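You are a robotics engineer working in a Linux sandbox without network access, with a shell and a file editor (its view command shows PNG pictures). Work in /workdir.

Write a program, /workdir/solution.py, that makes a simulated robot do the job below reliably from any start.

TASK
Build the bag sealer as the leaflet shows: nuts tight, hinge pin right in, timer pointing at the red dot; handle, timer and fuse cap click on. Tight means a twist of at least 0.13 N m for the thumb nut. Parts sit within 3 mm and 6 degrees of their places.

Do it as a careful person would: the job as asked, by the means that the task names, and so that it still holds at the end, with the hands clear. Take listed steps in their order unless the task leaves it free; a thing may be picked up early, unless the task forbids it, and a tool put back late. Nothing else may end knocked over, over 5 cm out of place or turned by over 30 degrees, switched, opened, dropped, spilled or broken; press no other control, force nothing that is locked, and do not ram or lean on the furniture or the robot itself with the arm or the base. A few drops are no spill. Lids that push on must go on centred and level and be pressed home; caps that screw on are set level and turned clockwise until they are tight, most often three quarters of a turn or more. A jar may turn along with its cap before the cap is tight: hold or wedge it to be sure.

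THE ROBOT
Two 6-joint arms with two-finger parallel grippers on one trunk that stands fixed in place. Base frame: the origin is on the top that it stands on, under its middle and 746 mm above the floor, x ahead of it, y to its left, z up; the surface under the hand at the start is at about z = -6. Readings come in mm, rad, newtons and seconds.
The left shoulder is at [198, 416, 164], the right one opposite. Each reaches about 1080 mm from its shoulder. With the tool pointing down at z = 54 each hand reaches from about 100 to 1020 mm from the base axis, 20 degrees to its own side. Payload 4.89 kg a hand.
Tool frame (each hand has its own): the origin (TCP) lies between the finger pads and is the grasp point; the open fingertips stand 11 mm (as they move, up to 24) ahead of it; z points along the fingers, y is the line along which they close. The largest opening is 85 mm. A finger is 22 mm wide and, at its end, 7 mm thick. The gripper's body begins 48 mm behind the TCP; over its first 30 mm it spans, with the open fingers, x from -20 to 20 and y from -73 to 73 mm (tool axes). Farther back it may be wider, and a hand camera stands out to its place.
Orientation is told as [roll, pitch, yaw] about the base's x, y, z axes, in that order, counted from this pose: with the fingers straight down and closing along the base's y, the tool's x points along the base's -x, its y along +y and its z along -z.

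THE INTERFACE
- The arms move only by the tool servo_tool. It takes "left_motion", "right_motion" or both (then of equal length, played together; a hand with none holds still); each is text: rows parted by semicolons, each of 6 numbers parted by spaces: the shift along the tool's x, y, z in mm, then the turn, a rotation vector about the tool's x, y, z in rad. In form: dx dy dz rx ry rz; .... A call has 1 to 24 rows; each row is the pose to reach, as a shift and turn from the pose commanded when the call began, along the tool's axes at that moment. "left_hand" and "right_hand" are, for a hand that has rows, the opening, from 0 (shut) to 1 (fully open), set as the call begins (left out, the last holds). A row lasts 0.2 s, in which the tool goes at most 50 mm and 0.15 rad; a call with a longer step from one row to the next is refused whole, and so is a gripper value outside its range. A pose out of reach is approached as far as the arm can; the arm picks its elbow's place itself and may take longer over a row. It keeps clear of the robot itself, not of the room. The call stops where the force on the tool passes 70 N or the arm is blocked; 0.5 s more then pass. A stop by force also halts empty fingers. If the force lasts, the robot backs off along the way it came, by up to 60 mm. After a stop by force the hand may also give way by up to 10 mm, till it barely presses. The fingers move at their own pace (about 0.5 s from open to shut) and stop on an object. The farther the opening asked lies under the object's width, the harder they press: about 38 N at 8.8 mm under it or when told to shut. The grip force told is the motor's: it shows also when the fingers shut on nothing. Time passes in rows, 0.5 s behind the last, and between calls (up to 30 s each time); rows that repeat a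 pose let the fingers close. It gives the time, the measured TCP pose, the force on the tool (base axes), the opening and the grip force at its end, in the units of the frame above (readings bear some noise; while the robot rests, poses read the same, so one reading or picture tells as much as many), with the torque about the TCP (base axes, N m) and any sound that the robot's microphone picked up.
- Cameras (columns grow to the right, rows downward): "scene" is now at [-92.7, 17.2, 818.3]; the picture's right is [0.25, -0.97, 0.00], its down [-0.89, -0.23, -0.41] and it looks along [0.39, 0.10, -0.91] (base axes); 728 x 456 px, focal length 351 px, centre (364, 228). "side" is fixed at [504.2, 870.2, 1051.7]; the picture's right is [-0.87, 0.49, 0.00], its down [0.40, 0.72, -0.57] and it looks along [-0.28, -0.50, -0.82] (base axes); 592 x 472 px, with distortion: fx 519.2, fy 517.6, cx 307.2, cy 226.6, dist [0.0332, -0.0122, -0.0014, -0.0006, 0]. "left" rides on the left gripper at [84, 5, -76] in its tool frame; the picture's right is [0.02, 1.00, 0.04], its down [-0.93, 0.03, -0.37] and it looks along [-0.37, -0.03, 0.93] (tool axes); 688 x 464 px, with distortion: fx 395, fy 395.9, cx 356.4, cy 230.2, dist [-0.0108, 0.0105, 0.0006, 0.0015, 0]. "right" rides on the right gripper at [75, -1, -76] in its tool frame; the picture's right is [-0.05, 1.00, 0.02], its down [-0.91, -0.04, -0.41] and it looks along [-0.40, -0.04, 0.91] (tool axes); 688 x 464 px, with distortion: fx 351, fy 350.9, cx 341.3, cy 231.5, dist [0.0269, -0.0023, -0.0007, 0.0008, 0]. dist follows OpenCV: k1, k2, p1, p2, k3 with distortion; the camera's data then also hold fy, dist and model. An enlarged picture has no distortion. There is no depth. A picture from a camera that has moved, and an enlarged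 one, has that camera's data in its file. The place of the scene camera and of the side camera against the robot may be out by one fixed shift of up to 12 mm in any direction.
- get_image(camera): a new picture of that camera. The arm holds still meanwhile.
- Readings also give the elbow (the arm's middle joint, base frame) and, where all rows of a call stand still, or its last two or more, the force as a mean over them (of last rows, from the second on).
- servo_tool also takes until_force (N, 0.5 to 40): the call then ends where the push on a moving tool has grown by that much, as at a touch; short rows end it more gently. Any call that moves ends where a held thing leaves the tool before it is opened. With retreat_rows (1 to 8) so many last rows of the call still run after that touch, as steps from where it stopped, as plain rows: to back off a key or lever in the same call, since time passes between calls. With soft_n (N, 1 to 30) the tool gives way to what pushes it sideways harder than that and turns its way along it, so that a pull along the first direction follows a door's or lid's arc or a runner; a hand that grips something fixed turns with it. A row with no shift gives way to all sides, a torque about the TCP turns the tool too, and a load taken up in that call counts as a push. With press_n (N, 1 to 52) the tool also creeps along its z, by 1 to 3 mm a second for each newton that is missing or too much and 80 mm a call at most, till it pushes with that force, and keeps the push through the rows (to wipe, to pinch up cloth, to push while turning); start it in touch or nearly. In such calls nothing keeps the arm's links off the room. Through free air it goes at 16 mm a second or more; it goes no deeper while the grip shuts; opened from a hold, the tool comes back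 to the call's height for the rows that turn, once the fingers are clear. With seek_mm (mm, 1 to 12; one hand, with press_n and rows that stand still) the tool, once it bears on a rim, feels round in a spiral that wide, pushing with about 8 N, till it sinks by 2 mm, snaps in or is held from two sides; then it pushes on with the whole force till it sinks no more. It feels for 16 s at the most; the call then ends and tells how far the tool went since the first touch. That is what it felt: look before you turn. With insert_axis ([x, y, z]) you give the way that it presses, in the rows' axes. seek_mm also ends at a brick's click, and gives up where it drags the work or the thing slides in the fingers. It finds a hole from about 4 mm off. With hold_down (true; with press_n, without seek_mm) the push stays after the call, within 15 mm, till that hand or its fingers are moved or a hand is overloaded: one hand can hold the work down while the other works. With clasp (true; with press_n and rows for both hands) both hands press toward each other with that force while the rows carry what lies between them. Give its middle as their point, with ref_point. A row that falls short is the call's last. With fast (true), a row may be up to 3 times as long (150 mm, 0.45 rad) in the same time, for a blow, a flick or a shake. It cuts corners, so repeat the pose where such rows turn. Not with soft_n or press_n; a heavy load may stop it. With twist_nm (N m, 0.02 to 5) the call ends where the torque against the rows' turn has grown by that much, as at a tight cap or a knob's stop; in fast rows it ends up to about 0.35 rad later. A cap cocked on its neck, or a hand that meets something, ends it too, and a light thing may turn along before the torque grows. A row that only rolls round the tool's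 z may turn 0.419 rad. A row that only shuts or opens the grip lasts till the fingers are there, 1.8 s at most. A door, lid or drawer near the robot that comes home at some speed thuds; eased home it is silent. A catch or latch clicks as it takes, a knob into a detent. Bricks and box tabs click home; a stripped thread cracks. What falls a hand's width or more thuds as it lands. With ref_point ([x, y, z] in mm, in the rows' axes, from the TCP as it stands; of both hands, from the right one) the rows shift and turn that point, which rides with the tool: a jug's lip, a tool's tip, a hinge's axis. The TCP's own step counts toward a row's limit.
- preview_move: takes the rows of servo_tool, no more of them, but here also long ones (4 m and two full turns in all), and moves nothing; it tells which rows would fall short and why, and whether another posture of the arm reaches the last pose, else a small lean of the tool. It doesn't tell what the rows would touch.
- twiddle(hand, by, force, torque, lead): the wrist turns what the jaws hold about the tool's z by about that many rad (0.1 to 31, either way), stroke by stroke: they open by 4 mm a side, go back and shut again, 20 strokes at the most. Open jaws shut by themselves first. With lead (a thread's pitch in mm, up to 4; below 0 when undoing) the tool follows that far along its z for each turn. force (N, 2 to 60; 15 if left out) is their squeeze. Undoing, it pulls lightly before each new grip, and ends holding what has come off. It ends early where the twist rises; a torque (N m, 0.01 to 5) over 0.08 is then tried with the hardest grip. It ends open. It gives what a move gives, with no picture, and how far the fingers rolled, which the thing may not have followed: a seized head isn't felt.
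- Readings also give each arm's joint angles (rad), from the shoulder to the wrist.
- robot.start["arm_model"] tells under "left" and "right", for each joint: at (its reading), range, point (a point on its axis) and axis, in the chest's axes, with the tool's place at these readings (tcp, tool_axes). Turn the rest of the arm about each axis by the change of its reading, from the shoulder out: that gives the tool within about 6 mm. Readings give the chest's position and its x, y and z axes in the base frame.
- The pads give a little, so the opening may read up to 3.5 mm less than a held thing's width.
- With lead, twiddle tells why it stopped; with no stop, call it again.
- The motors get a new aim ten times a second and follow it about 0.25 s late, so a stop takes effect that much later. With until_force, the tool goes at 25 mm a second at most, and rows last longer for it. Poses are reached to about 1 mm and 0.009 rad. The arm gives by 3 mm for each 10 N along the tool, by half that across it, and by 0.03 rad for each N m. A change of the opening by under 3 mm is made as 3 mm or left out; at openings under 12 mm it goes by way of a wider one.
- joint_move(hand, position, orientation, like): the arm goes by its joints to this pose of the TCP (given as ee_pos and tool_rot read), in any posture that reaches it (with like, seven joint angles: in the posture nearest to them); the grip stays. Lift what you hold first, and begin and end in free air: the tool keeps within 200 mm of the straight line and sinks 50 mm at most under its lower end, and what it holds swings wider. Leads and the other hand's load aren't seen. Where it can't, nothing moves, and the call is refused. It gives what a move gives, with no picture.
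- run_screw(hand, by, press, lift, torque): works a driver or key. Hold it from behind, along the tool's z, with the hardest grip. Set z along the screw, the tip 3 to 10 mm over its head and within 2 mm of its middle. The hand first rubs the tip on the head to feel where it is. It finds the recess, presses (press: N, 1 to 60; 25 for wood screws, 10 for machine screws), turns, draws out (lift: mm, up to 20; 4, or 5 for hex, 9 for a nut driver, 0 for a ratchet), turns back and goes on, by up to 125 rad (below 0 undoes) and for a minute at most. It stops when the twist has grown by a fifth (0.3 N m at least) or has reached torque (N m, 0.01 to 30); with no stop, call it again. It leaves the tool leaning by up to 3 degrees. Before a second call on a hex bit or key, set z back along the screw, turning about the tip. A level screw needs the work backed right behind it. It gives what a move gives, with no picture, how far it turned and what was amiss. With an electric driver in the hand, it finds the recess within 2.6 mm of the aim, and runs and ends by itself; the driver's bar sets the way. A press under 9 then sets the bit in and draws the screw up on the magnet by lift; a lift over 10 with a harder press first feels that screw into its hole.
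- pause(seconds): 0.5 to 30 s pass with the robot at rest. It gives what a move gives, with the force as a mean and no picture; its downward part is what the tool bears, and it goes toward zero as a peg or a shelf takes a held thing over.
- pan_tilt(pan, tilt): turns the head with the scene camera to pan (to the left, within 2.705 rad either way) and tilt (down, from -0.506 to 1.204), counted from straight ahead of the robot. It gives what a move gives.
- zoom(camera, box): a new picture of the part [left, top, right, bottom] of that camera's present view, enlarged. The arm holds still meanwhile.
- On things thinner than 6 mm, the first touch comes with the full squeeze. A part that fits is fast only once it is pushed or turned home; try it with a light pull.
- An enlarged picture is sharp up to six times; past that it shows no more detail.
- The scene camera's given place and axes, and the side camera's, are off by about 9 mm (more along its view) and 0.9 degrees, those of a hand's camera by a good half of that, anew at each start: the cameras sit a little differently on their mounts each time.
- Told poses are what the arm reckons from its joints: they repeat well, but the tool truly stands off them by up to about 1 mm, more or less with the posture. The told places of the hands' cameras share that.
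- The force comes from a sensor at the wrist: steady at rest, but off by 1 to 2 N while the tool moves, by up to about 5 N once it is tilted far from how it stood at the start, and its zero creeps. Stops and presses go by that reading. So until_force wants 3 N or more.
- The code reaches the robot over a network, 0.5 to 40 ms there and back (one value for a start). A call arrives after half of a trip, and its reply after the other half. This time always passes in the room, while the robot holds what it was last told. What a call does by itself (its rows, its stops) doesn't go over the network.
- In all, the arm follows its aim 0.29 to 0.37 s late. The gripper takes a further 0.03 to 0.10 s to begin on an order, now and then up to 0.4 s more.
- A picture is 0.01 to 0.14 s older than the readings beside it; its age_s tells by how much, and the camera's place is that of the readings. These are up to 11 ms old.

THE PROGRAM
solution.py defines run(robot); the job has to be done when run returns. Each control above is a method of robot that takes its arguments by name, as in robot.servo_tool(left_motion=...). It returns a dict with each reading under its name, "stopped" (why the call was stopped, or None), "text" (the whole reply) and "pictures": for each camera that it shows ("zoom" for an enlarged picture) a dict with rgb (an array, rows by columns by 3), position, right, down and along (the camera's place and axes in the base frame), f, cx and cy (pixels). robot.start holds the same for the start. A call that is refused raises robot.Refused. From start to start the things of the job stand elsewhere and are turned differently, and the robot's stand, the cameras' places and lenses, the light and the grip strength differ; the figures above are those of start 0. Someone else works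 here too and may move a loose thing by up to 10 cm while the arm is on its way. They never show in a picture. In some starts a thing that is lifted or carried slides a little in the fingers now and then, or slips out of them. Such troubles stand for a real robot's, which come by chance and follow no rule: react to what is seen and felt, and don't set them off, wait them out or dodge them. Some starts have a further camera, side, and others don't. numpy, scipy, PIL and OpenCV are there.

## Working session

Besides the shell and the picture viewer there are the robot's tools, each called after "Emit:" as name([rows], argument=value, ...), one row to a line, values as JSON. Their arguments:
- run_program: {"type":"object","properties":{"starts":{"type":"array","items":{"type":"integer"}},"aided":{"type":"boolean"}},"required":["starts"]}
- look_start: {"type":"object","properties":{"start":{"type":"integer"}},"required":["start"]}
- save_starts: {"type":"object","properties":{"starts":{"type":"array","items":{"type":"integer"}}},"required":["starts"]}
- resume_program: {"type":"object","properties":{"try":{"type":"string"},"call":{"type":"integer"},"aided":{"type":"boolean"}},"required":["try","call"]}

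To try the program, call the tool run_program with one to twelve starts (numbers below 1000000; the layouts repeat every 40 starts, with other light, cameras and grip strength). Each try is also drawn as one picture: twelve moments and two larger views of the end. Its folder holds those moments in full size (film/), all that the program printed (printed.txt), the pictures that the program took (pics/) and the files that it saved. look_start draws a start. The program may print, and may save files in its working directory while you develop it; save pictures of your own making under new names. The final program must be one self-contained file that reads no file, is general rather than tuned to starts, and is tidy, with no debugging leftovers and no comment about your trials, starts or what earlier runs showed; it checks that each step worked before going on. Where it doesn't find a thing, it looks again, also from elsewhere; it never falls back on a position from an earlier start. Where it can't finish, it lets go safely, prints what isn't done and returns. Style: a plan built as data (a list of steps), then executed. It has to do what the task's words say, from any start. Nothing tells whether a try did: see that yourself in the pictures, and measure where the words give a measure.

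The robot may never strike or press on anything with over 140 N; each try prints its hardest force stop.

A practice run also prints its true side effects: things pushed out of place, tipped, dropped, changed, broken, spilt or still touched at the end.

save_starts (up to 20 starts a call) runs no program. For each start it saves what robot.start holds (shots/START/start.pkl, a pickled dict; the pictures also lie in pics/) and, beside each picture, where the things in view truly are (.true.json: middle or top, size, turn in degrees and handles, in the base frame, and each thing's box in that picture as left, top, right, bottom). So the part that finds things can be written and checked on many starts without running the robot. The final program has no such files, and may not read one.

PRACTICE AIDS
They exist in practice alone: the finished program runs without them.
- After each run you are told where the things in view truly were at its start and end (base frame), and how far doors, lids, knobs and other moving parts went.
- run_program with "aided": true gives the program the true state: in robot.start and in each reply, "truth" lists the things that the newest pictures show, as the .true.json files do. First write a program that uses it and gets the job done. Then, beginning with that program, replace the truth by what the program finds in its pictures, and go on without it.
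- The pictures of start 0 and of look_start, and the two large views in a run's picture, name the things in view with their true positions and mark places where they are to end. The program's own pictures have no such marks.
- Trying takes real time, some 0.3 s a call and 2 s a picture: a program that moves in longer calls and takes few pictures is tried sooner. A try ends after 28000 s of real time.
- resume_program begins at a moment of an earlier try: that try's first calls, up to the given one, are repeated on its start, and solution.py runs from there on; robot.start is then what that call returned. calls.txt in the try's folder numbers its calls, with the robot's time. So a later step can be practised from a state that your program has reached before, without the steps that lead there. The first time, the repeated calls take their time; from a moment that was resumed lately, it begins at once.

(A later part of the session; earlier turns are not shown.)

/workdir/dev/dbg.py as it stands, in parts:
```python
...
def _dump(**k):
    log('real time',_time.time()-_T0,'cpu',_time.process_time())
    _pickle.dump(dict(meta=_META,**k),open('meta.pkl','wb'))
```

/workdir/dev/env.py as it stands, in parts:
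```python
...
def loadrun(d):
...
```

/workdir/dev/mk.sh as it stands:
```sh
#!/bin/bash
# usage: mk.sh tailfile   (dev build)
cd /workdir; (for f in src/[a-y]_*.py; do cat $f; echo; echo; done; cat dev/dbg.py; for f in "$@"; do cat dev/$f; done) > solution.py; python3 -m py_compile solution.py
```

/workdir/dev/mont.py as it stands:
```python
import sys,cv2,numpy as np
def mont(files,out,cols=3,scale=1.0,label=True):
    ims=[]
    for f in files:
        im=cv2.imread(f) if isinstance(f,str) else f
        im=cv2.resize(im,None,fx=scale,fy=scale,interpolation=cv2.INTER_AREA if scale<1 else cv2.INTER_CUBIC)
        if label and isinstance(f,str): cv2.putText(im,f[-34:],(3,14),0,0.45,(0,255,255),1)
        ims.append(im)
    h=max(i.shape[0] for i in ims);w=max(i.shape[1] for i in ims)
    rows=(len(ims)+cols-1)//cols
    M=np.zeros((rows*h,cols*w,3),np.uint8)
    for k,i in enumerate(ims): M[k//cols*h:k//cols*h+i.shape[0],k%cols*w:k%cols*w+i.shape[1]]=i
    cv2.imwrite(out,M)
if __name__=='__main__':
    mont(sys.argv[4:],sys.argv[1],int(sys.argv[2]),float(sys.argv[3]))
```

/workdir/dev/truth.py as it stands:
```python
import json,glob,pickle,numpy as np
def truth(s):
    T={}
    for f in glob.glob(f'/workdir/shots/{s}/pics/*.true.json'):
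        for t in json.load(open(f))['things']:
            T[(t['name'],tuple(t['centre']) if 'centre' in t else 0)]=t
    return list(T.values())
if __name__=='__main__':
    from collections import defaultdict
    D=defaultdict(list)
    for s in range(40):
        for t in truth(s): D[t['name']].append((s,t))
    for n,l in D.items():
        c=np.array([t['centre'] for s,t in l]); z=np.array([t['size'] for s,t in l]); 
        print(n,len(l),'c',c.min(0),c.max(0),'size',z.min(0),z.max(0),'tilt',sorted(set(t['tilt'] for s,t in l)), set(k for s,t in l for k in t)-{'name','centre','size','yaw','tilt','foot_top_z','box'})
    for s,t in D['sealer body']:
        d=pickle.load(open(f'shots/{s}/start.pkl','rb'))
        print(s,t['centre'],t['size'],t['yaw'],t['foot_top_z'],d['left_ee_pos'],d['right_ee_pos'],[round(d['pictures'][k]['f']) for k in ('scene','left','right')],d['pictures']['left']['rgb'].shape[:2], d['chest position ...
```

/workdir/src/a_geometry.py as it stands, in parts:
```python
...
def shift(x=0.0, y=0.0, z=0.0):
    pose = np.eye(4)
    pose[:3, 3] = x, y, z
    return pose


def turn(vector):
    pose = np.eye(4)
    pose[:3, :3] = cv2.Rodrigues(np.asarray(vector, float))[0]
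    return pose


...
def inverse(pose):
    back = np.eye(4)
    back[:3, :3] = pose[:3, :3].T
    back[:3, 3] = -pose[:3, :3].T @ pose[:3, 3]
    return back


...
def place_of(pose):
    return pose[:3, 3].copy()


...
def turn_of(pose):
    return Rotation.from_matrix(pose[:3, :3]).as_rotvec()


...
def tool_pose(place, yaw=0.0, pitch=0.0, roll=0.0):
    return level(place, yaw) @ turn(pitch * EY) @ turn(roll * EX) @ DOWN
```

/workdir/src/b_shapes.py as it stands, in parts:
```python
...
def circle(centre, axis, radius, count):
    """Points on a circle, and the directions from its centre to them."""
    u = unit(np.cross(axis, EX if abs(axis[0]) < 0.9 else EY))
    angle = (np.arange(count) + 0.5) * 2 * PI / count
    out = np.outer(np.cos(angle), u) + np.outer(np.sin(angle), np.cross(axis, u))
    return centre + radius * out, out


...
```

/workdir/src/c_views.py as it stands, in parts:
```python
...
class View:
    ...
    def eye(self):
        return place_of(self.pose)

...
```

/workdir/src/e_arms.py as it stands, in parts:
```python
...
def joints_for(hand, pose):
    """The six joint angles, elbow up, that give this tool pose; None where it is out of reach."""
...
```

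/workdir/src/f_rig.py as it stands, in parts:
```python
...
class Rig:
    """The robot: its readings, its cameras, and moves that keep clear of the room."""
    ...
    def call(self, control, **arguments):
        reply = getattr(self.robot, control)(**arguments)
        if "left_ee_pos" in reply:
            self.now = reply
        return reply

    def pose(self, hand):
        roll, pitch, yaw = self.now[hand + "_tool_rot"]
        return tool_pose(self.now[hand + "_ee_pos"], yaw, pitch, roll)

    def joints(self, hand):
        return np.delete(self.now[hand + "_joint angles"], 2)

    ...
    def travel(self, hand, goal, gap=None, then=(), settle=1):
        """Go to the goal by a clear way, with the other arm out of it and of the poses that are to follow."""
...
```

```bash
cd /workdir; ls runs/007_start20; grep -v "pic " runs/007_start20/log.txt | cut -c1-230 | sed 's/ servo / /; s/ r=\[[^]]*\]//' | awk 'NR>10' | head -150
```

```text
calls.txt
film
film.png
log.txt
meta.pkl
pics
printed.txt
solution.py
station 0.842 1410
   #20 t=33.2 l n=14 p=[345.3,56.4,163.4] F=[0.2,0.7,0.5] T=[-0.1,0.02,0.0] gap=85.3/0.0 
station 0.915 580
cal [-2.4  -3.91  0.1   0.01  0.    0.   -1.59  0.29 -0.39 -0.   -0.  ] 0.166 0.933 [310.55  46.57  -3.39]
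   #24 t=35.1 hand=0.0 l n=5 p=[229.9,87.0,162.8] F=[0.5,-0.2,-0.1] T=[0.03,0.07,0.0] gap=0.0/36.4 
   #25 t=36.2 l n=2 p=[230.6,86.4,87.4] F=[0.1,0.2,0.7] T=[-0.02,0.01,0.0] gap=0.0/36.8 
   #26 t=40.1 until_force=6 l n=17 p=[230.0,86.1,74.7] F=[0.7,0.6,0.8] T=[-0.09,0.06,0.01] gap=0.0/36.5 stopped in row 17 (left hand): the force on the tool changed by as much as was asked; the comma
PROBE 90 -35 58 -> 57.947 0.8
   #27 t=40.9 l n=1 p=[229.7,86.4,104.6] F=[0.1,0.7,-0.7] T=[-0.09,0.01,-0.01] gap=0.0/37.6 
===== insulating bar 0
   #28 t=43.6 hand=85.0 l n=10 p=[308.8,-108.1,171.6] F=[-0.8,0.9,0.3] T=[-0.11,-0.11,0.0] gap=85.3/0.0 
   #30 t=45.3 l n=5 p=[283.4,-192.7,103.1] F=[0.4,0.4,0.3] T=[-0.06,0.05,0.0] gap=85.3/0.1 
part 0.881 904 [ 0.04 -0.06 -0.09  0.    0.   -0.39]
   #32 t=46.4 hand=22.06 l n=2 p=[283.4,-191.7,83.6] F=[-0.3,0.0,0.7] T=[-0.01,-0.06,0.01] gap=21.9/0.0 
   #33 t=47.5 l n=2 p=[283.7,-193.0,52.0] F=[0.1,0.4,0.3] T=[-0.07,0.02,0.01] gap=21.9/0.1 
   #34 t=48.6 l n=2 p=[283.7,-193.0,52.0] F=[0.1,0.6,0.3] T=[-0.08,0.02,0.02] gap=21.9/0.1 
   #35 t=49.6 l n=2 p=[283.8,-191.9,52.0] F=[0.3,0.4,-0.1] T=[-0.04,0.05,0.01] gap=21.9/0.0 
   #36 t=50.7 l n=2 p=[283.7,-192.0,52.0] F=[0.2,0.1,0.3] T=[-0.02,0.05,0.01] gap=21.9/0.1 
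   #37 t=51.9 until_force=5 l n=3 p=[283.3,-193.1,42.8] F=[0.1,0.6,0.5] T=[-0.09,0.0,0.01] gap=21.9/0.0 
   #38 t=53.0 l n=2 p=[283.1,-192.0,43.0] F=[0.0,0.1,0.0] T=[-0.02,0.0,0.0] gap=21.9/0.1 
   #39 t=54.0 l n=2 p=[283.8,-192.7,43.6] F=[0.2,0.4,0.4] T=[-0.05,0.02,0.0] gap=21.9/0.1 
   #40 t=55.1 l n=2 p=[283.8,-192.7,42.7] F=[0.1,-0.1,0.2] T=[0.02,-0.01,0.01] gap=21.9/0.1 
   #41 t=57.0 hand=8.06 l n=4 p=[283.8,-192.7,42.7] F=[-0.1,0.1,0.7] T=[0.0,-0.03,0.01] gap=13.2/30.8 
   #42 t=58.8 l n=6 p=[283.3,-191.6,83.2] F=[0.1,0.4,-0.9] T=[-0.05,0.02,-0.01] gap=13.2/30.6 
hold 0.9 239 [-0.14 -0.01 -0.26] [ 0.74 -0.39 -0.22]
   #44 t=61.5 l n=10 p=[303.6,28.0,164.4] F=[0.1,-0.2,-0.4] T=[0.04,0.02,0.01] gap=13.2/30.8 
body 0.473 786 [-0.09  0.16  0.04  0.    0.   -0.1 ]
   #46 t=63.1 l n=4 p=[304.2,28.0,94.5] F=[0.6,0.3,-0.2] T=[-0.04,0.09,0.01] gap=13.2/31.0 
hold 0.974 169 [ 0.3   0.06 -2.86] [-0.    0.09 -0.3 ]
body 0.642 361 [-0.01 -0.35 -0.05  0.    0.    0.12]
   #49 t=64.2 l n=2 p=[304.2,28.7,91.4] F=[-0.1,-0.5,0.0] T=[0.07,0.01,0.01] gap=13.2/30.0 
   #50 t=65.3 l n=2 p=[303.0,28.8,92.2] F=[0.3,-0.5,-0.2] T=[0.08,0.04,0.0] gap=13.2/30.6 
   #51 t=66.3 l n=2 p=[304.3,28.0,91.6] F=[-0.1,0.7,0.0] T=[-0.1,0.0,-0.01] gap=13.2/30.6 
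   #52 t=70.2 until_force=8 l n=16 p=[304.2,28.1,75.0] F=[-0.2,-2.0,6.0] T=[-0.12,0.17,-0.02] gap=13.2/30.5 
REACHED [-0.09  0.18  3.21 -0.11 -0.26  0.24]
   #53 t=71.4 hand=20.06 l n=3 p=[304.2,28.1,75.1] F=[-0.4,0.0,0.3] T=[-0.01,-0.1,0.0] gap=13.2/0.1 stopped in row 1 (left hand): the force on the tool passed its limit at 70 N (the readings are from a
   #54 t=72.9 l n=4 p=[303.9,28.3,115.6] F=[0.1,0.7,-0.5] T=[-0.1,0.02,-0.01] gap=13.2/0.1 
   #55 t=74.1 hand=0.0 l n=3 p=[331.5,26.5,115.6] F=[-0.7,0.2,-0.4] T=[-0.04,-0.1,-0.01] gap=0.0/39.0 
   #56 t=75.0 l n=1 p=[331.5,26.4,91.2] F=[0.2,0.3,0.7] T=[-0.03,0.05,0.01] gap=0.0/39.1 
   #57 t=78.8 until_force=12 l n=16 p=[331.5,26.0,79.0] F=[-2.0,2.2,11.3] T=[0.07,0.15,0.01] gap=0.0/40.7 
PROBE -24 20 63 -> 62.565 11.3
   #58 t=79.7 l n=1 p=[331.5,26.0,105.9] F=[-0.4,0.1,-0.7] T=[-0.02,-0.05,-0.01] gap=0.0/38.8 
   #59 t=81.4 hand=85.0 l n=5 p=[314.2,-35.8,185.5] F=[0.2,0.5,-0.5] T=[-0.06,0.04,-0.03] gap=85.3/0.1 
   #61 t=83.2 hand=85.0 l n=6 p=[327.9,123.8,185.4] F=[0.2,-0.2,0.3] T=[0.02,0.03,0.0] gap=85.3/0.0 
body 0.763 766 [-0.24  0.14  0.09  0.    0.    0.05]
CHECK insulating bar 0.922 569 [-0.05  0.08  0.07  3.08  0.03  0.07]
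===== heating strip 0
   #64 t=86.3 hand=85.0 l n=11 p=[385.0,374.5,169.8] F=[0.3,0.1,-0.2] T=[-0.02,0.03,-0.01] gap=85.3/0.1 
   #66 t=88.0 l n=5 p=[373.7,284.7,94.5] F=[-0.4,0.5,0.6] T=[-0.07,-0.05,0.0] gap=85.3/0.1 
part 0.693 1263 [-0.34  0.43 -0.43  0.    0.    0.46]
   #68 t=89.8 hand=14.23 l n=2 p=[373.3,283.8,75.0] F=[-0.1,0.6,0.7] T=[-0.09,-0.01,0.0] gap=14.3/0.0 
   #69 t=90.9 l n=2 p=[373.4,283.8,45.5] F=[0.3,0.7,0.8] T=[-0.1,0.07,0.0] gap=14.3/0.1 
   #70 t=91.9 l n=2 p=[373.7,283.8,45.5] F=[0.5,0.4,0.5] T=[-0.05,0.08,0.0] gap=14.3/0.0 
   #71 t=93.0 l n=2 p=[373.6,283.8,45.5] F=[0.4,0.4,0.4] T=[-0.05,0.06,0.0] gap=14.3/0.1 
   #72 t=94.0 l n=2 p=[372.4,283.8,45.4] F=[0.7,0.0,0.1] T=[0.01,0.11,0.01] gap=14.3/0.0 
   #73 t=95.5 until_force=5 l n=4 p=[373.7,283.7,35.2] F=[-0.1,0.2,0.4] T=[-0.02,-0.01,0.01] gap=14.3/0.1 
   #74 t=96.6 l n=2 p=[373.6,283.9,34.1] F=[0.5,0.6,0.2] T=[-0.09,0.06,-0.01] gap=14.3/0.0 
   #75 t=97.6 l n=2 p=[373.4,284.6,35.4] F=[0.0,0.1,-0.2] T=[-0.01,-0.01,-0.01] gap=14.3/0.1 
   #76 t=98.7 l n=2 p=[373.6,283.9,34.3] F=[-0.2,0.0,0.0] T=[0.0,-0.03,-0.02] gap=14.3/0.1 
   #77 t=100.3 hand=0.0 l n=4 p=[373.6,283.8,34.2] F=[0.2,0.3,0.3] T=[-0.04,0.04,0.0] gap=4.3/47.2 
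   #78 t=102.2 l n=6 p=[373.0,283.6,74.6] F=[0.3,0.1,-0.6] T=[-0.01,0.05,-0.03] gap=4.3/47.5 
hold 0.771 288 [-1.2  -0.02  2.05] [ 0.   -3.25  0.45]
   #80 t=105.5 l n=13 p=[293.2,29.3,160.8] F=[0.0,0.8,-0.3] T=[-0.1,0.0,-0.01] gap=4.3/47.8 
body 0.709 721 [ 0.22  0.11 -0.24  0.    0.   -0.11]
   #82 t=107.0 l n=4 p=[292.6,30.0,90.2] F=[0.5,0.7,0.6] T=[-0.09,0.07,0.0] gap=4.3/47.4 
hold 0.739 287 [-1.09 -0.04  2.86] [-0.03 -2.92  0.37]
body 0.754 536 [-0.   -0.12 -0.06  0.    0.    0.12]
   #85 t=108.2 l n=2 p=[293.4,29.1,94.5] F=[0.2,0.3,0.1] T=[-0.05,0.03,-0.01] gap=4.3/47.4 
   #86 t=109.3 l n=2 p=[292.4,28.8,95.9] F=[-0.1,-0.2,-0.1] T=[0.03,-0.01,0.0] gap=4.3/47.8 
   #87 t=110.3 l n=2 p=[293.6,28.9,94.5] F=[0.1,0.3,0.0] T=[-0.05,0.0,-0.01] gap=4.3/47.6 
   #88 t=112.8 until_force=8 l n=9 p=[292.8,28.6,86.0] F=[2.6,0.4,1.4] T=[0.0,-0.2,0.09] gap=4.3/48.1 
REACHED [-0.23  0.46  4.23 -0.02  0.34  0.07]
hold 0.795 289 [-0.18  0.19  1.32] [-0.   -0.16  0.04]
   #90 t=114.3 hand=12.23 l n=3 p=[292.1,28.8,84.8] F=[0.2,-0.3,0.2] T=[0.05,0.02,0.0] gap=11.9/0.1 
   #91 t=115.9 l n=5 p=[292.2,29.6,124.9] F=[0.6,0.4,-0.2] T=[-0.07,0.09,-0.03] gap=11.9/0.1 
   #92 t=117.6 hand=85.0 l n=5 p=[313.6,-36.4,193.1] F=[0.2,0.6,0.2] T=[-0.08,0.03,0.0] gap=85.3/0.1 
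   #94 t=119.5 hand=85.0 l n=6 p=[329.6,124.0,192.6] F=[-0.1,-0.2,0.3] T=[0.05,-0.04,0.0] gap=85.3/0.1 
body 0.71 792 [-0.1   0.1  -0.04  0.    0.    0.02]
CHECK heating strip 0.859 1311 [ 0.03 -0.21  0.23  1.06 -0.   -0.13]
===== non-stick cover 0
   #97 t=122.9 hand=85.0 l n=12 p=[309.5,-169.7,169.3] F=[0.0,0.7,-0.1] T=[-0.1,0.01,0.0] gap=85.3/0.1 
   #99 t=124.6 l n=5 p=[312.3,-259.5,96.9] F=[-0.5,0.5,0.1] T=[-0.08,-0.06,0.01] gap=85.3/0.1 
part 0.705 2082 [-0.29 -0.38  1.13  0.    0.    0.22]
   #101 t=125.7 hand=28.59 l n=2 p=[312.0,-258.2,79.5] F=[0.4,0.7,0.6] T=[-0.09,0.06,-0.01] gap=28.4/0.0 
   #102 t=126.8 l n=2 p=[311.8,-259.3,48.1] F=[-0.2,0.7,0.2] T=[-0.08,-0.02,0.0] gap=28.4/0.0 
   #103 t=127.8 l n=2 p=[311.8,-259.3,48.1] F=[0.0,0.8,0.5] T=[-0.1,0.0,0.0] gap=28.4/0.1 
   #104 t=128.9 l n=2 p=[312.0,-258.4,46.9] F=[0.2,0.4,0.6] T=[-0.06,0.04,0.01] gap=28.4/0.2 
   #105 t=130.0 l n=2 p=[310.8,-259.4,47.9] F=[0.7,0.5,0.0] T=[-0.07,0.1,0.0] gap=28.4/0.1 
   #106 t=131.4 until_force=5 l n=4 p=[312.0,-258.3,39.2] F=[-0.1,0.2,0.5] T=[-0.03,-0.02,0.01] gap=28.4/0.0 
   #107 t=132.5 l n=2 p=[312.0,-259.8,39.5] F=[0.1,0.7,0.7] T=[-0.11,0.02,0.01] gap=28.4/0.1 
   #108 t=133.5 l n=2 p=[311.9,-258.6,38.3] F=[0.1,-0.1,0.6] T=[0.01,0.02,0.0] gap=28.4/0.0 
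   #109 t=134.6 l n=2 p=[311.1,-258.6,39.1] F=[0.4,0.1,0.2] T=[0.0,0.06,-0.01] gap=28.4/0.2 
   #110 t=136.4 hand=17.59 l n=4 p=[311.1,-258.5,39.2] F=[0.6,-0.2,1.3] T=[0.06,0.0,0.0] gap=19.7/20.9 
   #111 t=138.1 l n=5 p=[311.8,-258.9,79.0] F=[-0.1,0.5,-0.4] T=[-0.08,-0.02,0.0] gap=19.7/20.0 
hold 0.776 748 [-0.44  0.16 -1.17] [ 0.15 -7.55  0.11]
   #113 t=141.6 l n=14 p=[325.4,25.7,171.8] F=[0.5,-0.5,-0.3] T=[0.06,0.07,0.0] gap=19.7/20.4 
body 0.095 556 [ 0.38 -0.1   0.09  0.    0.   -0.16]
   #115 t=143.2 l n=4 p=[325.6,27.4,102.0] F=[0.4,0.1,0.4] T=[-0.02,0.06,0.0] gap=19.7/20.5 
hold 0.578 745 [-1.59 -0.04 -0.86] [ 0.81 -0.96 -0.45]
body 0.286 464 [-0.21  0.07  0.05  0.    0.    0.05]
   #118 t=144.3 l n=2 p=[324.9,26.3,101.1] F=[0.2,0.0,0.1] T=[0.01,0.03,0.0] gap=19.7/19.9 
   #119 t=145.4 l n=2 p=[324.8,26.2,101.0] F=[0.2,0.2,0.6] T=[-0.03,0.03,-0.01] gap=19.7/20.6 
   #120 t=146.4 l n=2 p=[324.8,27.2,101.2] F=[0.1,0.0,0.2] T=[0.0,0.0,-0.01] gap=19.7/20.7 
   #121 t=151.3 until_force=8 l n=21 p=[325.2,26.7,79.1] F=[-1.3,1.5,6.0] T=[-0.09,-0.17,0.03] gap=19.7/20.5 
REACHED [-0.55  0.05  2.93  0.24  0.28 -0.18]
hold 0.386 809 [-1.56  0.64  2.51] [ 0.05  3.92 -0.41]
   #123 t=153.2 hand=26.59 l n=3 p=[325.2,26.7,79.0] F=[0.2,0.2,0.6] T=[-0.02,0.03,0.01] gap=27.3/0.0 
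   #124 t=154.9 l n=5 p=[324.7,27.0,117.2] F=[-0.5,0.3,-0.1] T=[-0.05,-0.08,-0.03] gap=27.3/0.0 
   #125 t=156.1 hand=0.0 l n=3 p=[331.6,26.1,117.0] F=[-0.4,0.4,-0.1] T=[-0.07,-0.07,0.0] gap=0.0/40.0 
   #126 t=157.0 l n=1 p=[331.6,26.0,93.8] F=[-0.1,0.4,0.3] T=[-0.04,-0.02,-0.02] gap=0.0/39.6 
   #127 t=160.5 until_force=4 l n=17 p=[331.5,24.9,82.0] F=[-0.6,0.4,1.3] T=[-0.05,-0.05,0.0] gap=0.0/41.5 stopped in row 15 (left hand): the force on the tool changed by as much as was asked; the comman
PROBE -24 20 65 -> 65.898 1.3
   #128 t=161.4 l n=1 p=[330.5,26.6,111.0] F=[0.4,-0.1,-0.3] T=[0.01,0.05,-0.03] gap=0.0/39.5 
   #129 t=163.0 hand=85.0 l n=5 p=[314.1,-35.1,188.5] F=[-0.1,0.5,-0.3] T=[-0.06,-0.02,-0.03] gap=85.3/0.1 
   #131 t=164.9 hand=85.0 l n=6 p=[329.2,122.9,188.1] F=[0.2,-0.1,-0.4] T=[0.02,0.03,-0.01] gap=85.3/0.1 
body 0.465 681 [ 0.   -0.06 -0.28  0.    0.   -0.06]
CHECK non-stick cover 0.606 2120 [0.81 0.55 1.68 0.17 0.22 0.18]
===== clamp strip 0
   #134 t=168.9 hand=85.0 l n=14 p=[401.6,457.5,169.2] F=[0.6,0.2,0.1] T=[-0.03,0.06,0.0] gap=85.3/0.0 
   #136 t=170.6 l n=5 p=[419.6,369.5,96.8] F=[0.0,0.7,0.3] T=[-0.11,0.0,0.0] gap=85.3/0.2 
part 0.92 892 [-0.06  0.04  0.37  0.    0.   -0.24]
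   #138 t=171.7 hand=22.06 l n=2 p=[419.7,369.2,77.7] F=[-0.2,0.5,0.5] T=[-0.07,-0.03,0.0] gap=21.9/0.1 
   #139 t=172.7 l n=2 p=[419.7,370.4,46.8] F=[-0.5,0.5,0.4] T=[-0.08,-0.07,0.0] gap=21.9/0.2 
   #140 t=173.8 l n=2 p=[419.6,370.4,46.9] F=[-0.5,0.4,0.4] T=[-0.07,-0.07,0.0] gap=21.9/0.0 
   #141 t=174.9 l n=2 p=[419.0,369.4,46.8] F=[-0.1,0.5,0.2] T=[-0.07,0.0,-0.01] gap=21.9/0.1 
   #142 t=175.9 l n=2 p=[419.8,369.6,46.6] F=[0.3,0.5,-0.1] T=[-0.06,0.04,-0.01] gap=21.9/0.0 
   #143 t=177.2 until_force=5 l n=3 p=[419.6,369.5,38.4] F=[0.5,0.1,0.3] T=[-0.01,0.07,-0.01] gap=21.9/0.0 
   #144 t=178.2 l n=2 p=[419.4,370.3,37.4] F=[0.3,0.4,0.6] T=[-0.04,0.03,0.0] gap=21.9/0.1 
   #145 t=179.3 l n=2 p=[419.7,369.3,37.4] F=[0.3,0.1,0.7] T=[-0.01,0.04,0.0] gap=21.9/0.2 
   #146 t=180.3 l n=2 p=[418.5,370.0,38.2] F=[0.1,0.2,0.7] T=[-0.01,0.02,0.0] gap=21.9/0.1 
   #147 t=182.0 hand=7.06 l n=4 p=[418.8,370.0,38.4] F=[0.1,0.4,0.2] T=[-0.04,-0.03,-0.01] gap=12.7/39.0 
   #148 t=183.7 l n=5 p=[418.9,370.1,77.9] F=[-0.1,0.3,-0.9] T=[-0.03,0.0,0.0] gap=12.7/38.9 
hold 0.866 289 [-0.22  0.14  0.04] [ 0.44  1.3  -0.27]
   #150 t=187.6 l n=16 p=[328.4,49.5,168.6] F=[0.2,0.5,-0.4] T=[-0.07,0.04,-0.01] gap=12.7/38.8 
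body 0.428 287 [-0.18  0.24  0.07  0.    0.   -0.  ]
   #152 t=189.1 l n=4 p=[328.5,50.1,99.2] F=[-0.1,0.4,0.1] T=[-0.06,-0.03,-0.01] gap=12.7/39.1 
hold 0.923 290 [ 0.22 -0.07 -1.04] [ 0.55  0.98 -0.26]
body 0.581 196 [ 0.3  -0.01  0.25  0.    0.    0.06]
   #155 t=190.2 l n=2 p=[327.6,49.2,98.1] F=[-0.2,0.4,0.5] T=[-0.06,-0.02,0.0] gap=12.7/39.2 
   #156 t=191.3 l n=2 p=[327.6,49.2,98.2] F=[0.0,0.7,0.5] T=[-0.09,0.0,0.01] gap=12.7/39.1 
   #157 t=192.4 l n=2 p=[327.7,50.2,98.1] F=[0.0,0.9,0.0] T=[-0.13,-0.02,0.0] gap=12.7/39.2 
   #158 t=194.8 until_force=8 l n=14 p=[328.4,50.3,92.6] F=[0.3,-0.2,0.8] T=[-0.04,0.02,0.04] gap=12.7/39.2 stopped in row 10 (left hand): the force on the tool changed by as much as was asked; the co
REACHED [-0.63 -0.47 16.33  0.38  0.11 -0.24]
   #159 t=196.3 hand=20.06 l n=3 p=[328.4,50.3,92.5] F=[0.3,0.3,0.3] T=[-0.03,0.05,0.0] gap=20.0/0.1 
   #160 t=197.9 l n=5 p=[328.4,50.4,132.6] F=[-0.1,0.2,-0.1] T=[-0.02,-0.02,-0.02] gap=20.0/0.2 
   #161 t=199.2 hand=0.0 l n=3 p=[333.3,48.5,132.5] F=[-0.4,0.7,0.2] T=[-0.11,-0.07,0.0] gap=0.0/40.7 
   #162 t=200.0 l n=1 p=[332.6,50.0,93.5] F=[0.1,-0.1,0.4] T=[0.02,0.01,0.0] gap=0.0/40.9 
   #163 t=201.9 until_force=6 l n=17 p=[332.7,49.2,90.9] F=[-0.2,-0.2,1.4] T=[0.02,-0.03,0.01] gap=0.0/40.6 stopped in row 7 (left hand): the force on the tool changed by as much as was asked; the commande
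PROBE -24 -5 65 -> 75.395 1.4
   #164 t=202.8 l n=1 p=[332.4,49.1,110.9] F=[0.1,0.0,-0.1] T=[0.01,0.02,-0.02] gap=0.0/41.0 
```

```bash
cd /workdir; grep -v "pic " runs/007_start24/log.txt | cut -c1-330 | tail -12
```

```text
   #35 t=51.7 servo l n=2 p=[239.9,-181.2,52.7] r=[-0.003,0.003,-0.176] F=[0.3,-0.5,0.2] T=[0.07,0.04,0.0] gap=22.0/0.1 
   #36 t=52.7 servo l n=2 p=[238.8,-181.5,53.0] r=[-0.003,0.003,-0.167] F=[0.3,-0.6,0.2] T=[0.08,0.06,-0.02] gap=22.0/0.1 
   #37 t=53.8 servo l n=2 p=[239.5,-180.6,52.5] r=[0.007,-0.002,-0.168] F=[0.2,-0.3,0.1] T=[0.04,0.04,-0.03] gap=22.0/0.1 
   #38 t=55.0 servo until_force=5 l n=3 p=[239.6,-180.6,44.3] r=[0.0,-0.003,-0.168] F=[0.3,-0.2,0.2] T=[0.04,0.04,-0.02] gap=22.0/0.1 
   #39 t=56.0 servo l n=2 p=[239.9,-181.3,43.4] r=[-0.003,0.003,-0.176] F=[0.0,-0.3,0.1] T=[0.06,0.02,0.0] gap=22.0/0.1 
   #40 t=57.0 servo l n=2 p=[239.9,-181.5,44.4] r=[-0.003,0.004,-0.168] F=[0.3,-0.3,0.1] T=[0.03,0.06,-0.02] gap=22.0/0.1 
   #41 t=58.0 servo l n=2 p=[239.4,-180.8,43.3] r=[0.0,-0.003,-0.168] F=[0.3,-0.3,0.0] T=[0.04,0.05,0.0] gap=22.0/0.0 
   #42 t=59.6 servo hand=8.16 l n=4 p=[239.4,-180.7,43.4] r=[0.0,-0.003,-0.168] F=[0.1,0.1,1.0] T=[0.05,0.11,0.01] gap=13.2/21.5 
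   #43 t=61.4 servo l n=6 p=[239.6,-181.2,83.6] r=[0.006,-0.002,-0.168] F=[0.3,0.0,-0.9] T=[0.02,0.09,-0.02] gap=13.2/21.5 
hold 0.65 269 [-1.04  0.19  0.2 ] [ 0.37 -4.68  0.58]
   #45 t=64.2 servo l n=24 p=[341.7,-39.9,137.5] r=[0.0,0.004,0.813] F=[0.1,-0.6,0.0] T=[0.09,0.03,0.01] gap=6.8/0.1 stopped in row 12 (left hand): the held thing left the tool; the commanded pose is now the measured one
real time 66.187 cpu 2.722
```

```bash
cd /workdir/dev; python3 - <<'E'
from env import *
m=loadrun('007_start20')
g=lambda t:[x['file'] for x in m['meta'] if x['tag']==t]
mont([g(t)[i] for t in('insulating bar','heating strip','non-stick cover','clamp strip') for i in (2,5,-2)],'/tmp/m.png',3,0.65)
E
cat > x_fine.py <<'E'
def run(robot):
    rig=Rig(robot); h='right'; D=[]
    rig.travel(h,tool_pose([400,-150,200],0.5),settle=2)
    c=np.zeros(6)
    def step(d,n=2,tag='',via=None,**k):
        nonlocal c
        d=np.array(d,float); c=c+d
        rows=([np.array(v,float)+d for v in via] if via else [])+[d]*n
        rig.call('servo_tool',right_motion='; '.join(' '.join('%.5f'%v for v in r) for r in rows),**k)
        D.append((tag,c.copy(),rig.pose(h),rig.joints(h)))
    for ax,s in ((0,.2),(1,.2),(2,.2),(5,.002)):
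        for sg in (1,-1):
            for i in range(14): step(np.eye(6)[ax]*s*sg,tag='ax%d'%ax)
    for i in range(12): step([0.2,0.1,0,0,0,0.001],tag='updown',via=[[0,0,-10,0,0,0],[0,0,-10,0,0,0],[0,0,-5,0,0,0]])
    for i in range(12): step([-0.2,-0.1,0,0,0,-0.001],tag='diag',via=[[4,4,-10,0.02,0.02,0.04],[4,4,-10,0.02,0.02,0.04],[2,2,-5,0.01,0.01,0.02]])
    for i in range(20): step([0,0,1,0,0,0],tag='down')
    for i in range(6): step([0,0,5,0,0,0],tag='downrows',via=[[0,0,-z,0,0,0] for z in (4,3,2,1)],n=1,until_force=5)
    for i in range(4): step([0.3,0,0,0,0,0],tag='long',n=15)
    _dump(D=D)
E
./mk.sh x_fine.py
```

```text
(no output)
```

View /tmp/m.png

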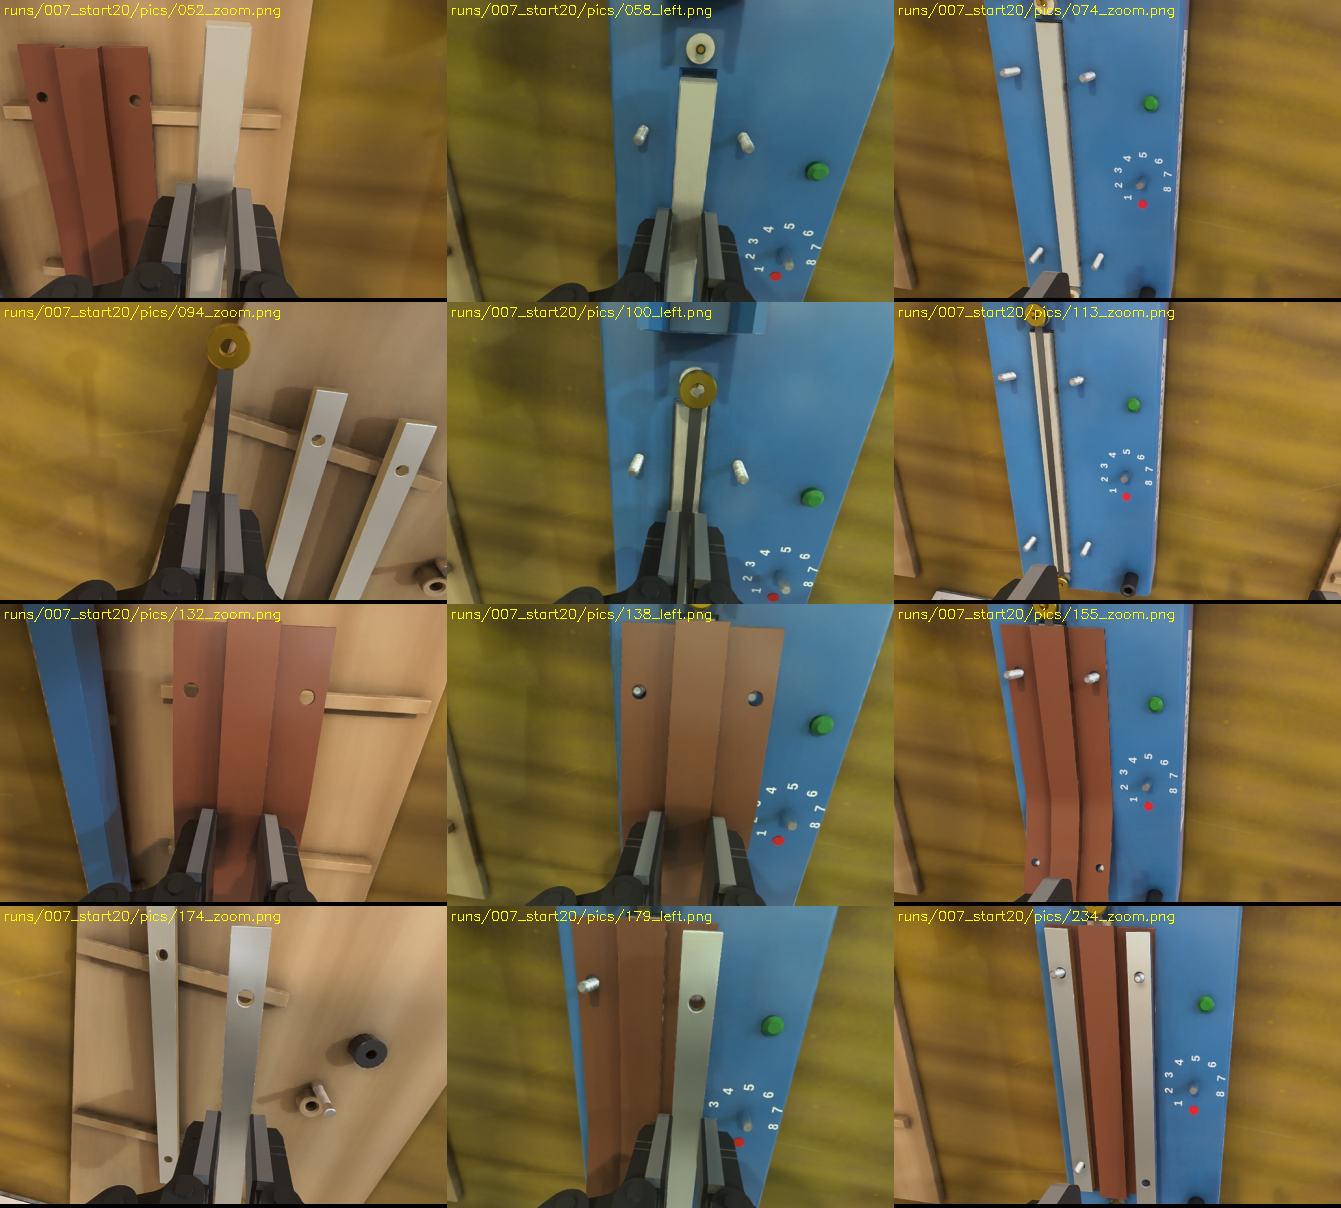

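Emit:
run_program(starts=[20], aided=true)

```text
start 20: the program ran to its end; ended at 207 s after 167 calls; force stops 0; side effects: none; picture: runs/008_start20/film.png
truly, at the start (base frame, mm): sealer body middle [309.0, 47.0, 45.0], turned 175.0 degrees; insulating bar middle [311.0, -198.0, 18.0], turned 169.0 degrees; heating strip middle [412.0, 288.0, 15.0], turned 5.0 degrees; non-stick cover middle [316.0, -260.0, 15.0], turned -9.0 degrees; clamp strip middle [424.0, 370.0, 15.0], turned 3.0 degrees; clamp strip middle [416.0, 329.0, 15.0], turned -178.0 degrees; ceramic fuse middle [418.0, 419.0, 20.0], turned 110.0 degrees; pressure arm middle [299.0, -342.0, 29.0], turned -9.0 degrees; hinge pin middle [549.0, 381.0, 12.0], turned -99.0 degrees; thumb nut middle [258.0, 452.0, 2.0], turned 81.0 degrees; thumb nut middle [270.0, 486.0, 2.0], turned -42.0 degrees; thumb nut middle [390.0, 439.0, 11.0], turned 59.0 degrees; thumb nut middle [373.0, 522.0, 2.0], turned 68.0 degrees; fuse cap middle [287.0, 410.0, 16.0], turned 137.0 degrees; timer knob middle [244.0, 366.0, 5.0], turned -169.0 degrees; arm handle middle [556.0, 302.0, 20.0], turned 133.0 degrees
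truly, at the end (base frame, mm): sealer body middle [309.0, 47.0, 45.0], turned 175.0 degrees; insulating bar middle [311.0, -198.0, 18.0], turned 169.0 degrees; heating strip middle [412.0, 288.0, 15.0], turned 5.0 degrees; non-stick cover middle [316.0, -260.0, 15.0], turned -9.0 degrees; clamp strip middle [424.0, 370.0, 15.0], turned 3.0 degrees; clamp strip middle [416.0, 329.0, 15.0], turned -178.0 degrees; ceramic fuse middle [418.0, 419.0, 20.0], turned 110.0 degrees; pressure arm middle [299.0, -342.0, 29.0], turned -9.0 degrees; hinge pin middle [549.0, 381.0, 12.0], turned -99.0 degrees; thumb nut middle [258.0, 452.0, 2.0], turned 81.0 degrees; thumb nut middle [270.0, 486.0, 2.0], turned -42.0 degrees; thumb nut middle [390.0, 439.0, 11.0], turned 59.0 degrees; thumb nut middle [373.0, 522.0, 2.0], turned 68.0 degrees; fuse cap middle [287.0, 410.0, 16.0], turned 137.0 degrees; timer knob middle [244.0, 366.0, 5.0], turned -169.0 degrees; arm handle middle [556.0, 302.0, 20.0], turned 133.0 degrees
```

```bash
cd /workdir/dev; cat > t16.py <<'E'
from env import *
import matplotlib
E
python3 t16.py; python3 - <<'E'
from env import *
D=pickle.load(open('/workdir/runs/008_start20/meta.pkl','rb'))['D']
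C=tool_pose([400,-150,200],0.5); last=np.zeros(6); R=[];X=[]
for tag,c,P,q in D:
    d=c-last; last=c; C=C@shift(*d[:3])@turn(d[3:])
    R.append((joints_for('right',C),joints_for('right',P),q)); e=inverse(C)@P; X.append(np.r_[place_of(e),turn_of(e)*1000])
R=np.array(R); X=np.array(X)
W=1500;H=130; im=np.full((H*10,W,3),255,np.uint8)
def plot(row,y,col,sc):
    pts=np.c_[np.arange(len(y))*W/len(y),row*H+H/2-y*sc].astype(np.int32); cv2.polylines(im,[pts],False,col,1,cv2.LINE_AA)
    for p in pts: cv2.circle(im,tuple(map(int,p)),2,col,-1)
for j in range(6):
    cv2.line(im,(0,j*H+H//2),(W,j*H+H//2),(200,200,200))
    plot(j,(R[:,1,j]-R[:,0,j])*1000,(0,0,255),10); plot(j,np.clip(np.r_[0,np.diff(R[:,0,j])]*1000,-5,5),(255,0,0),10)
for r,(k,sc) in enumerate(((0,50),(1,50),(2,50),(5,10))):
    cv2.line(im,(0,(6+r)*H+H//2),(W,(6+r)*H+H//2),(200,200,200)); plot(6+r,X[:,k],(0,120,0),sc)
for i in range(1,len(D)):
    if D[i][0]!=D[i-1][0]: x=int(i*W/len(D)); cv2.line(im,(x,0),(x,H*10),(0,0,0)); cv2.putText(im,D[i][0],(x+2,12),0,.45,(0,0,0))
cv2.imwrite('/tmp/m.png',im)
E
```

```text
Traceback (most recent call last):
  File "/workdir/dev/t16.py", line 2, in <module>
    import matplotlib
ModuleNotFoundError: No module named 'matplotlib'
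```

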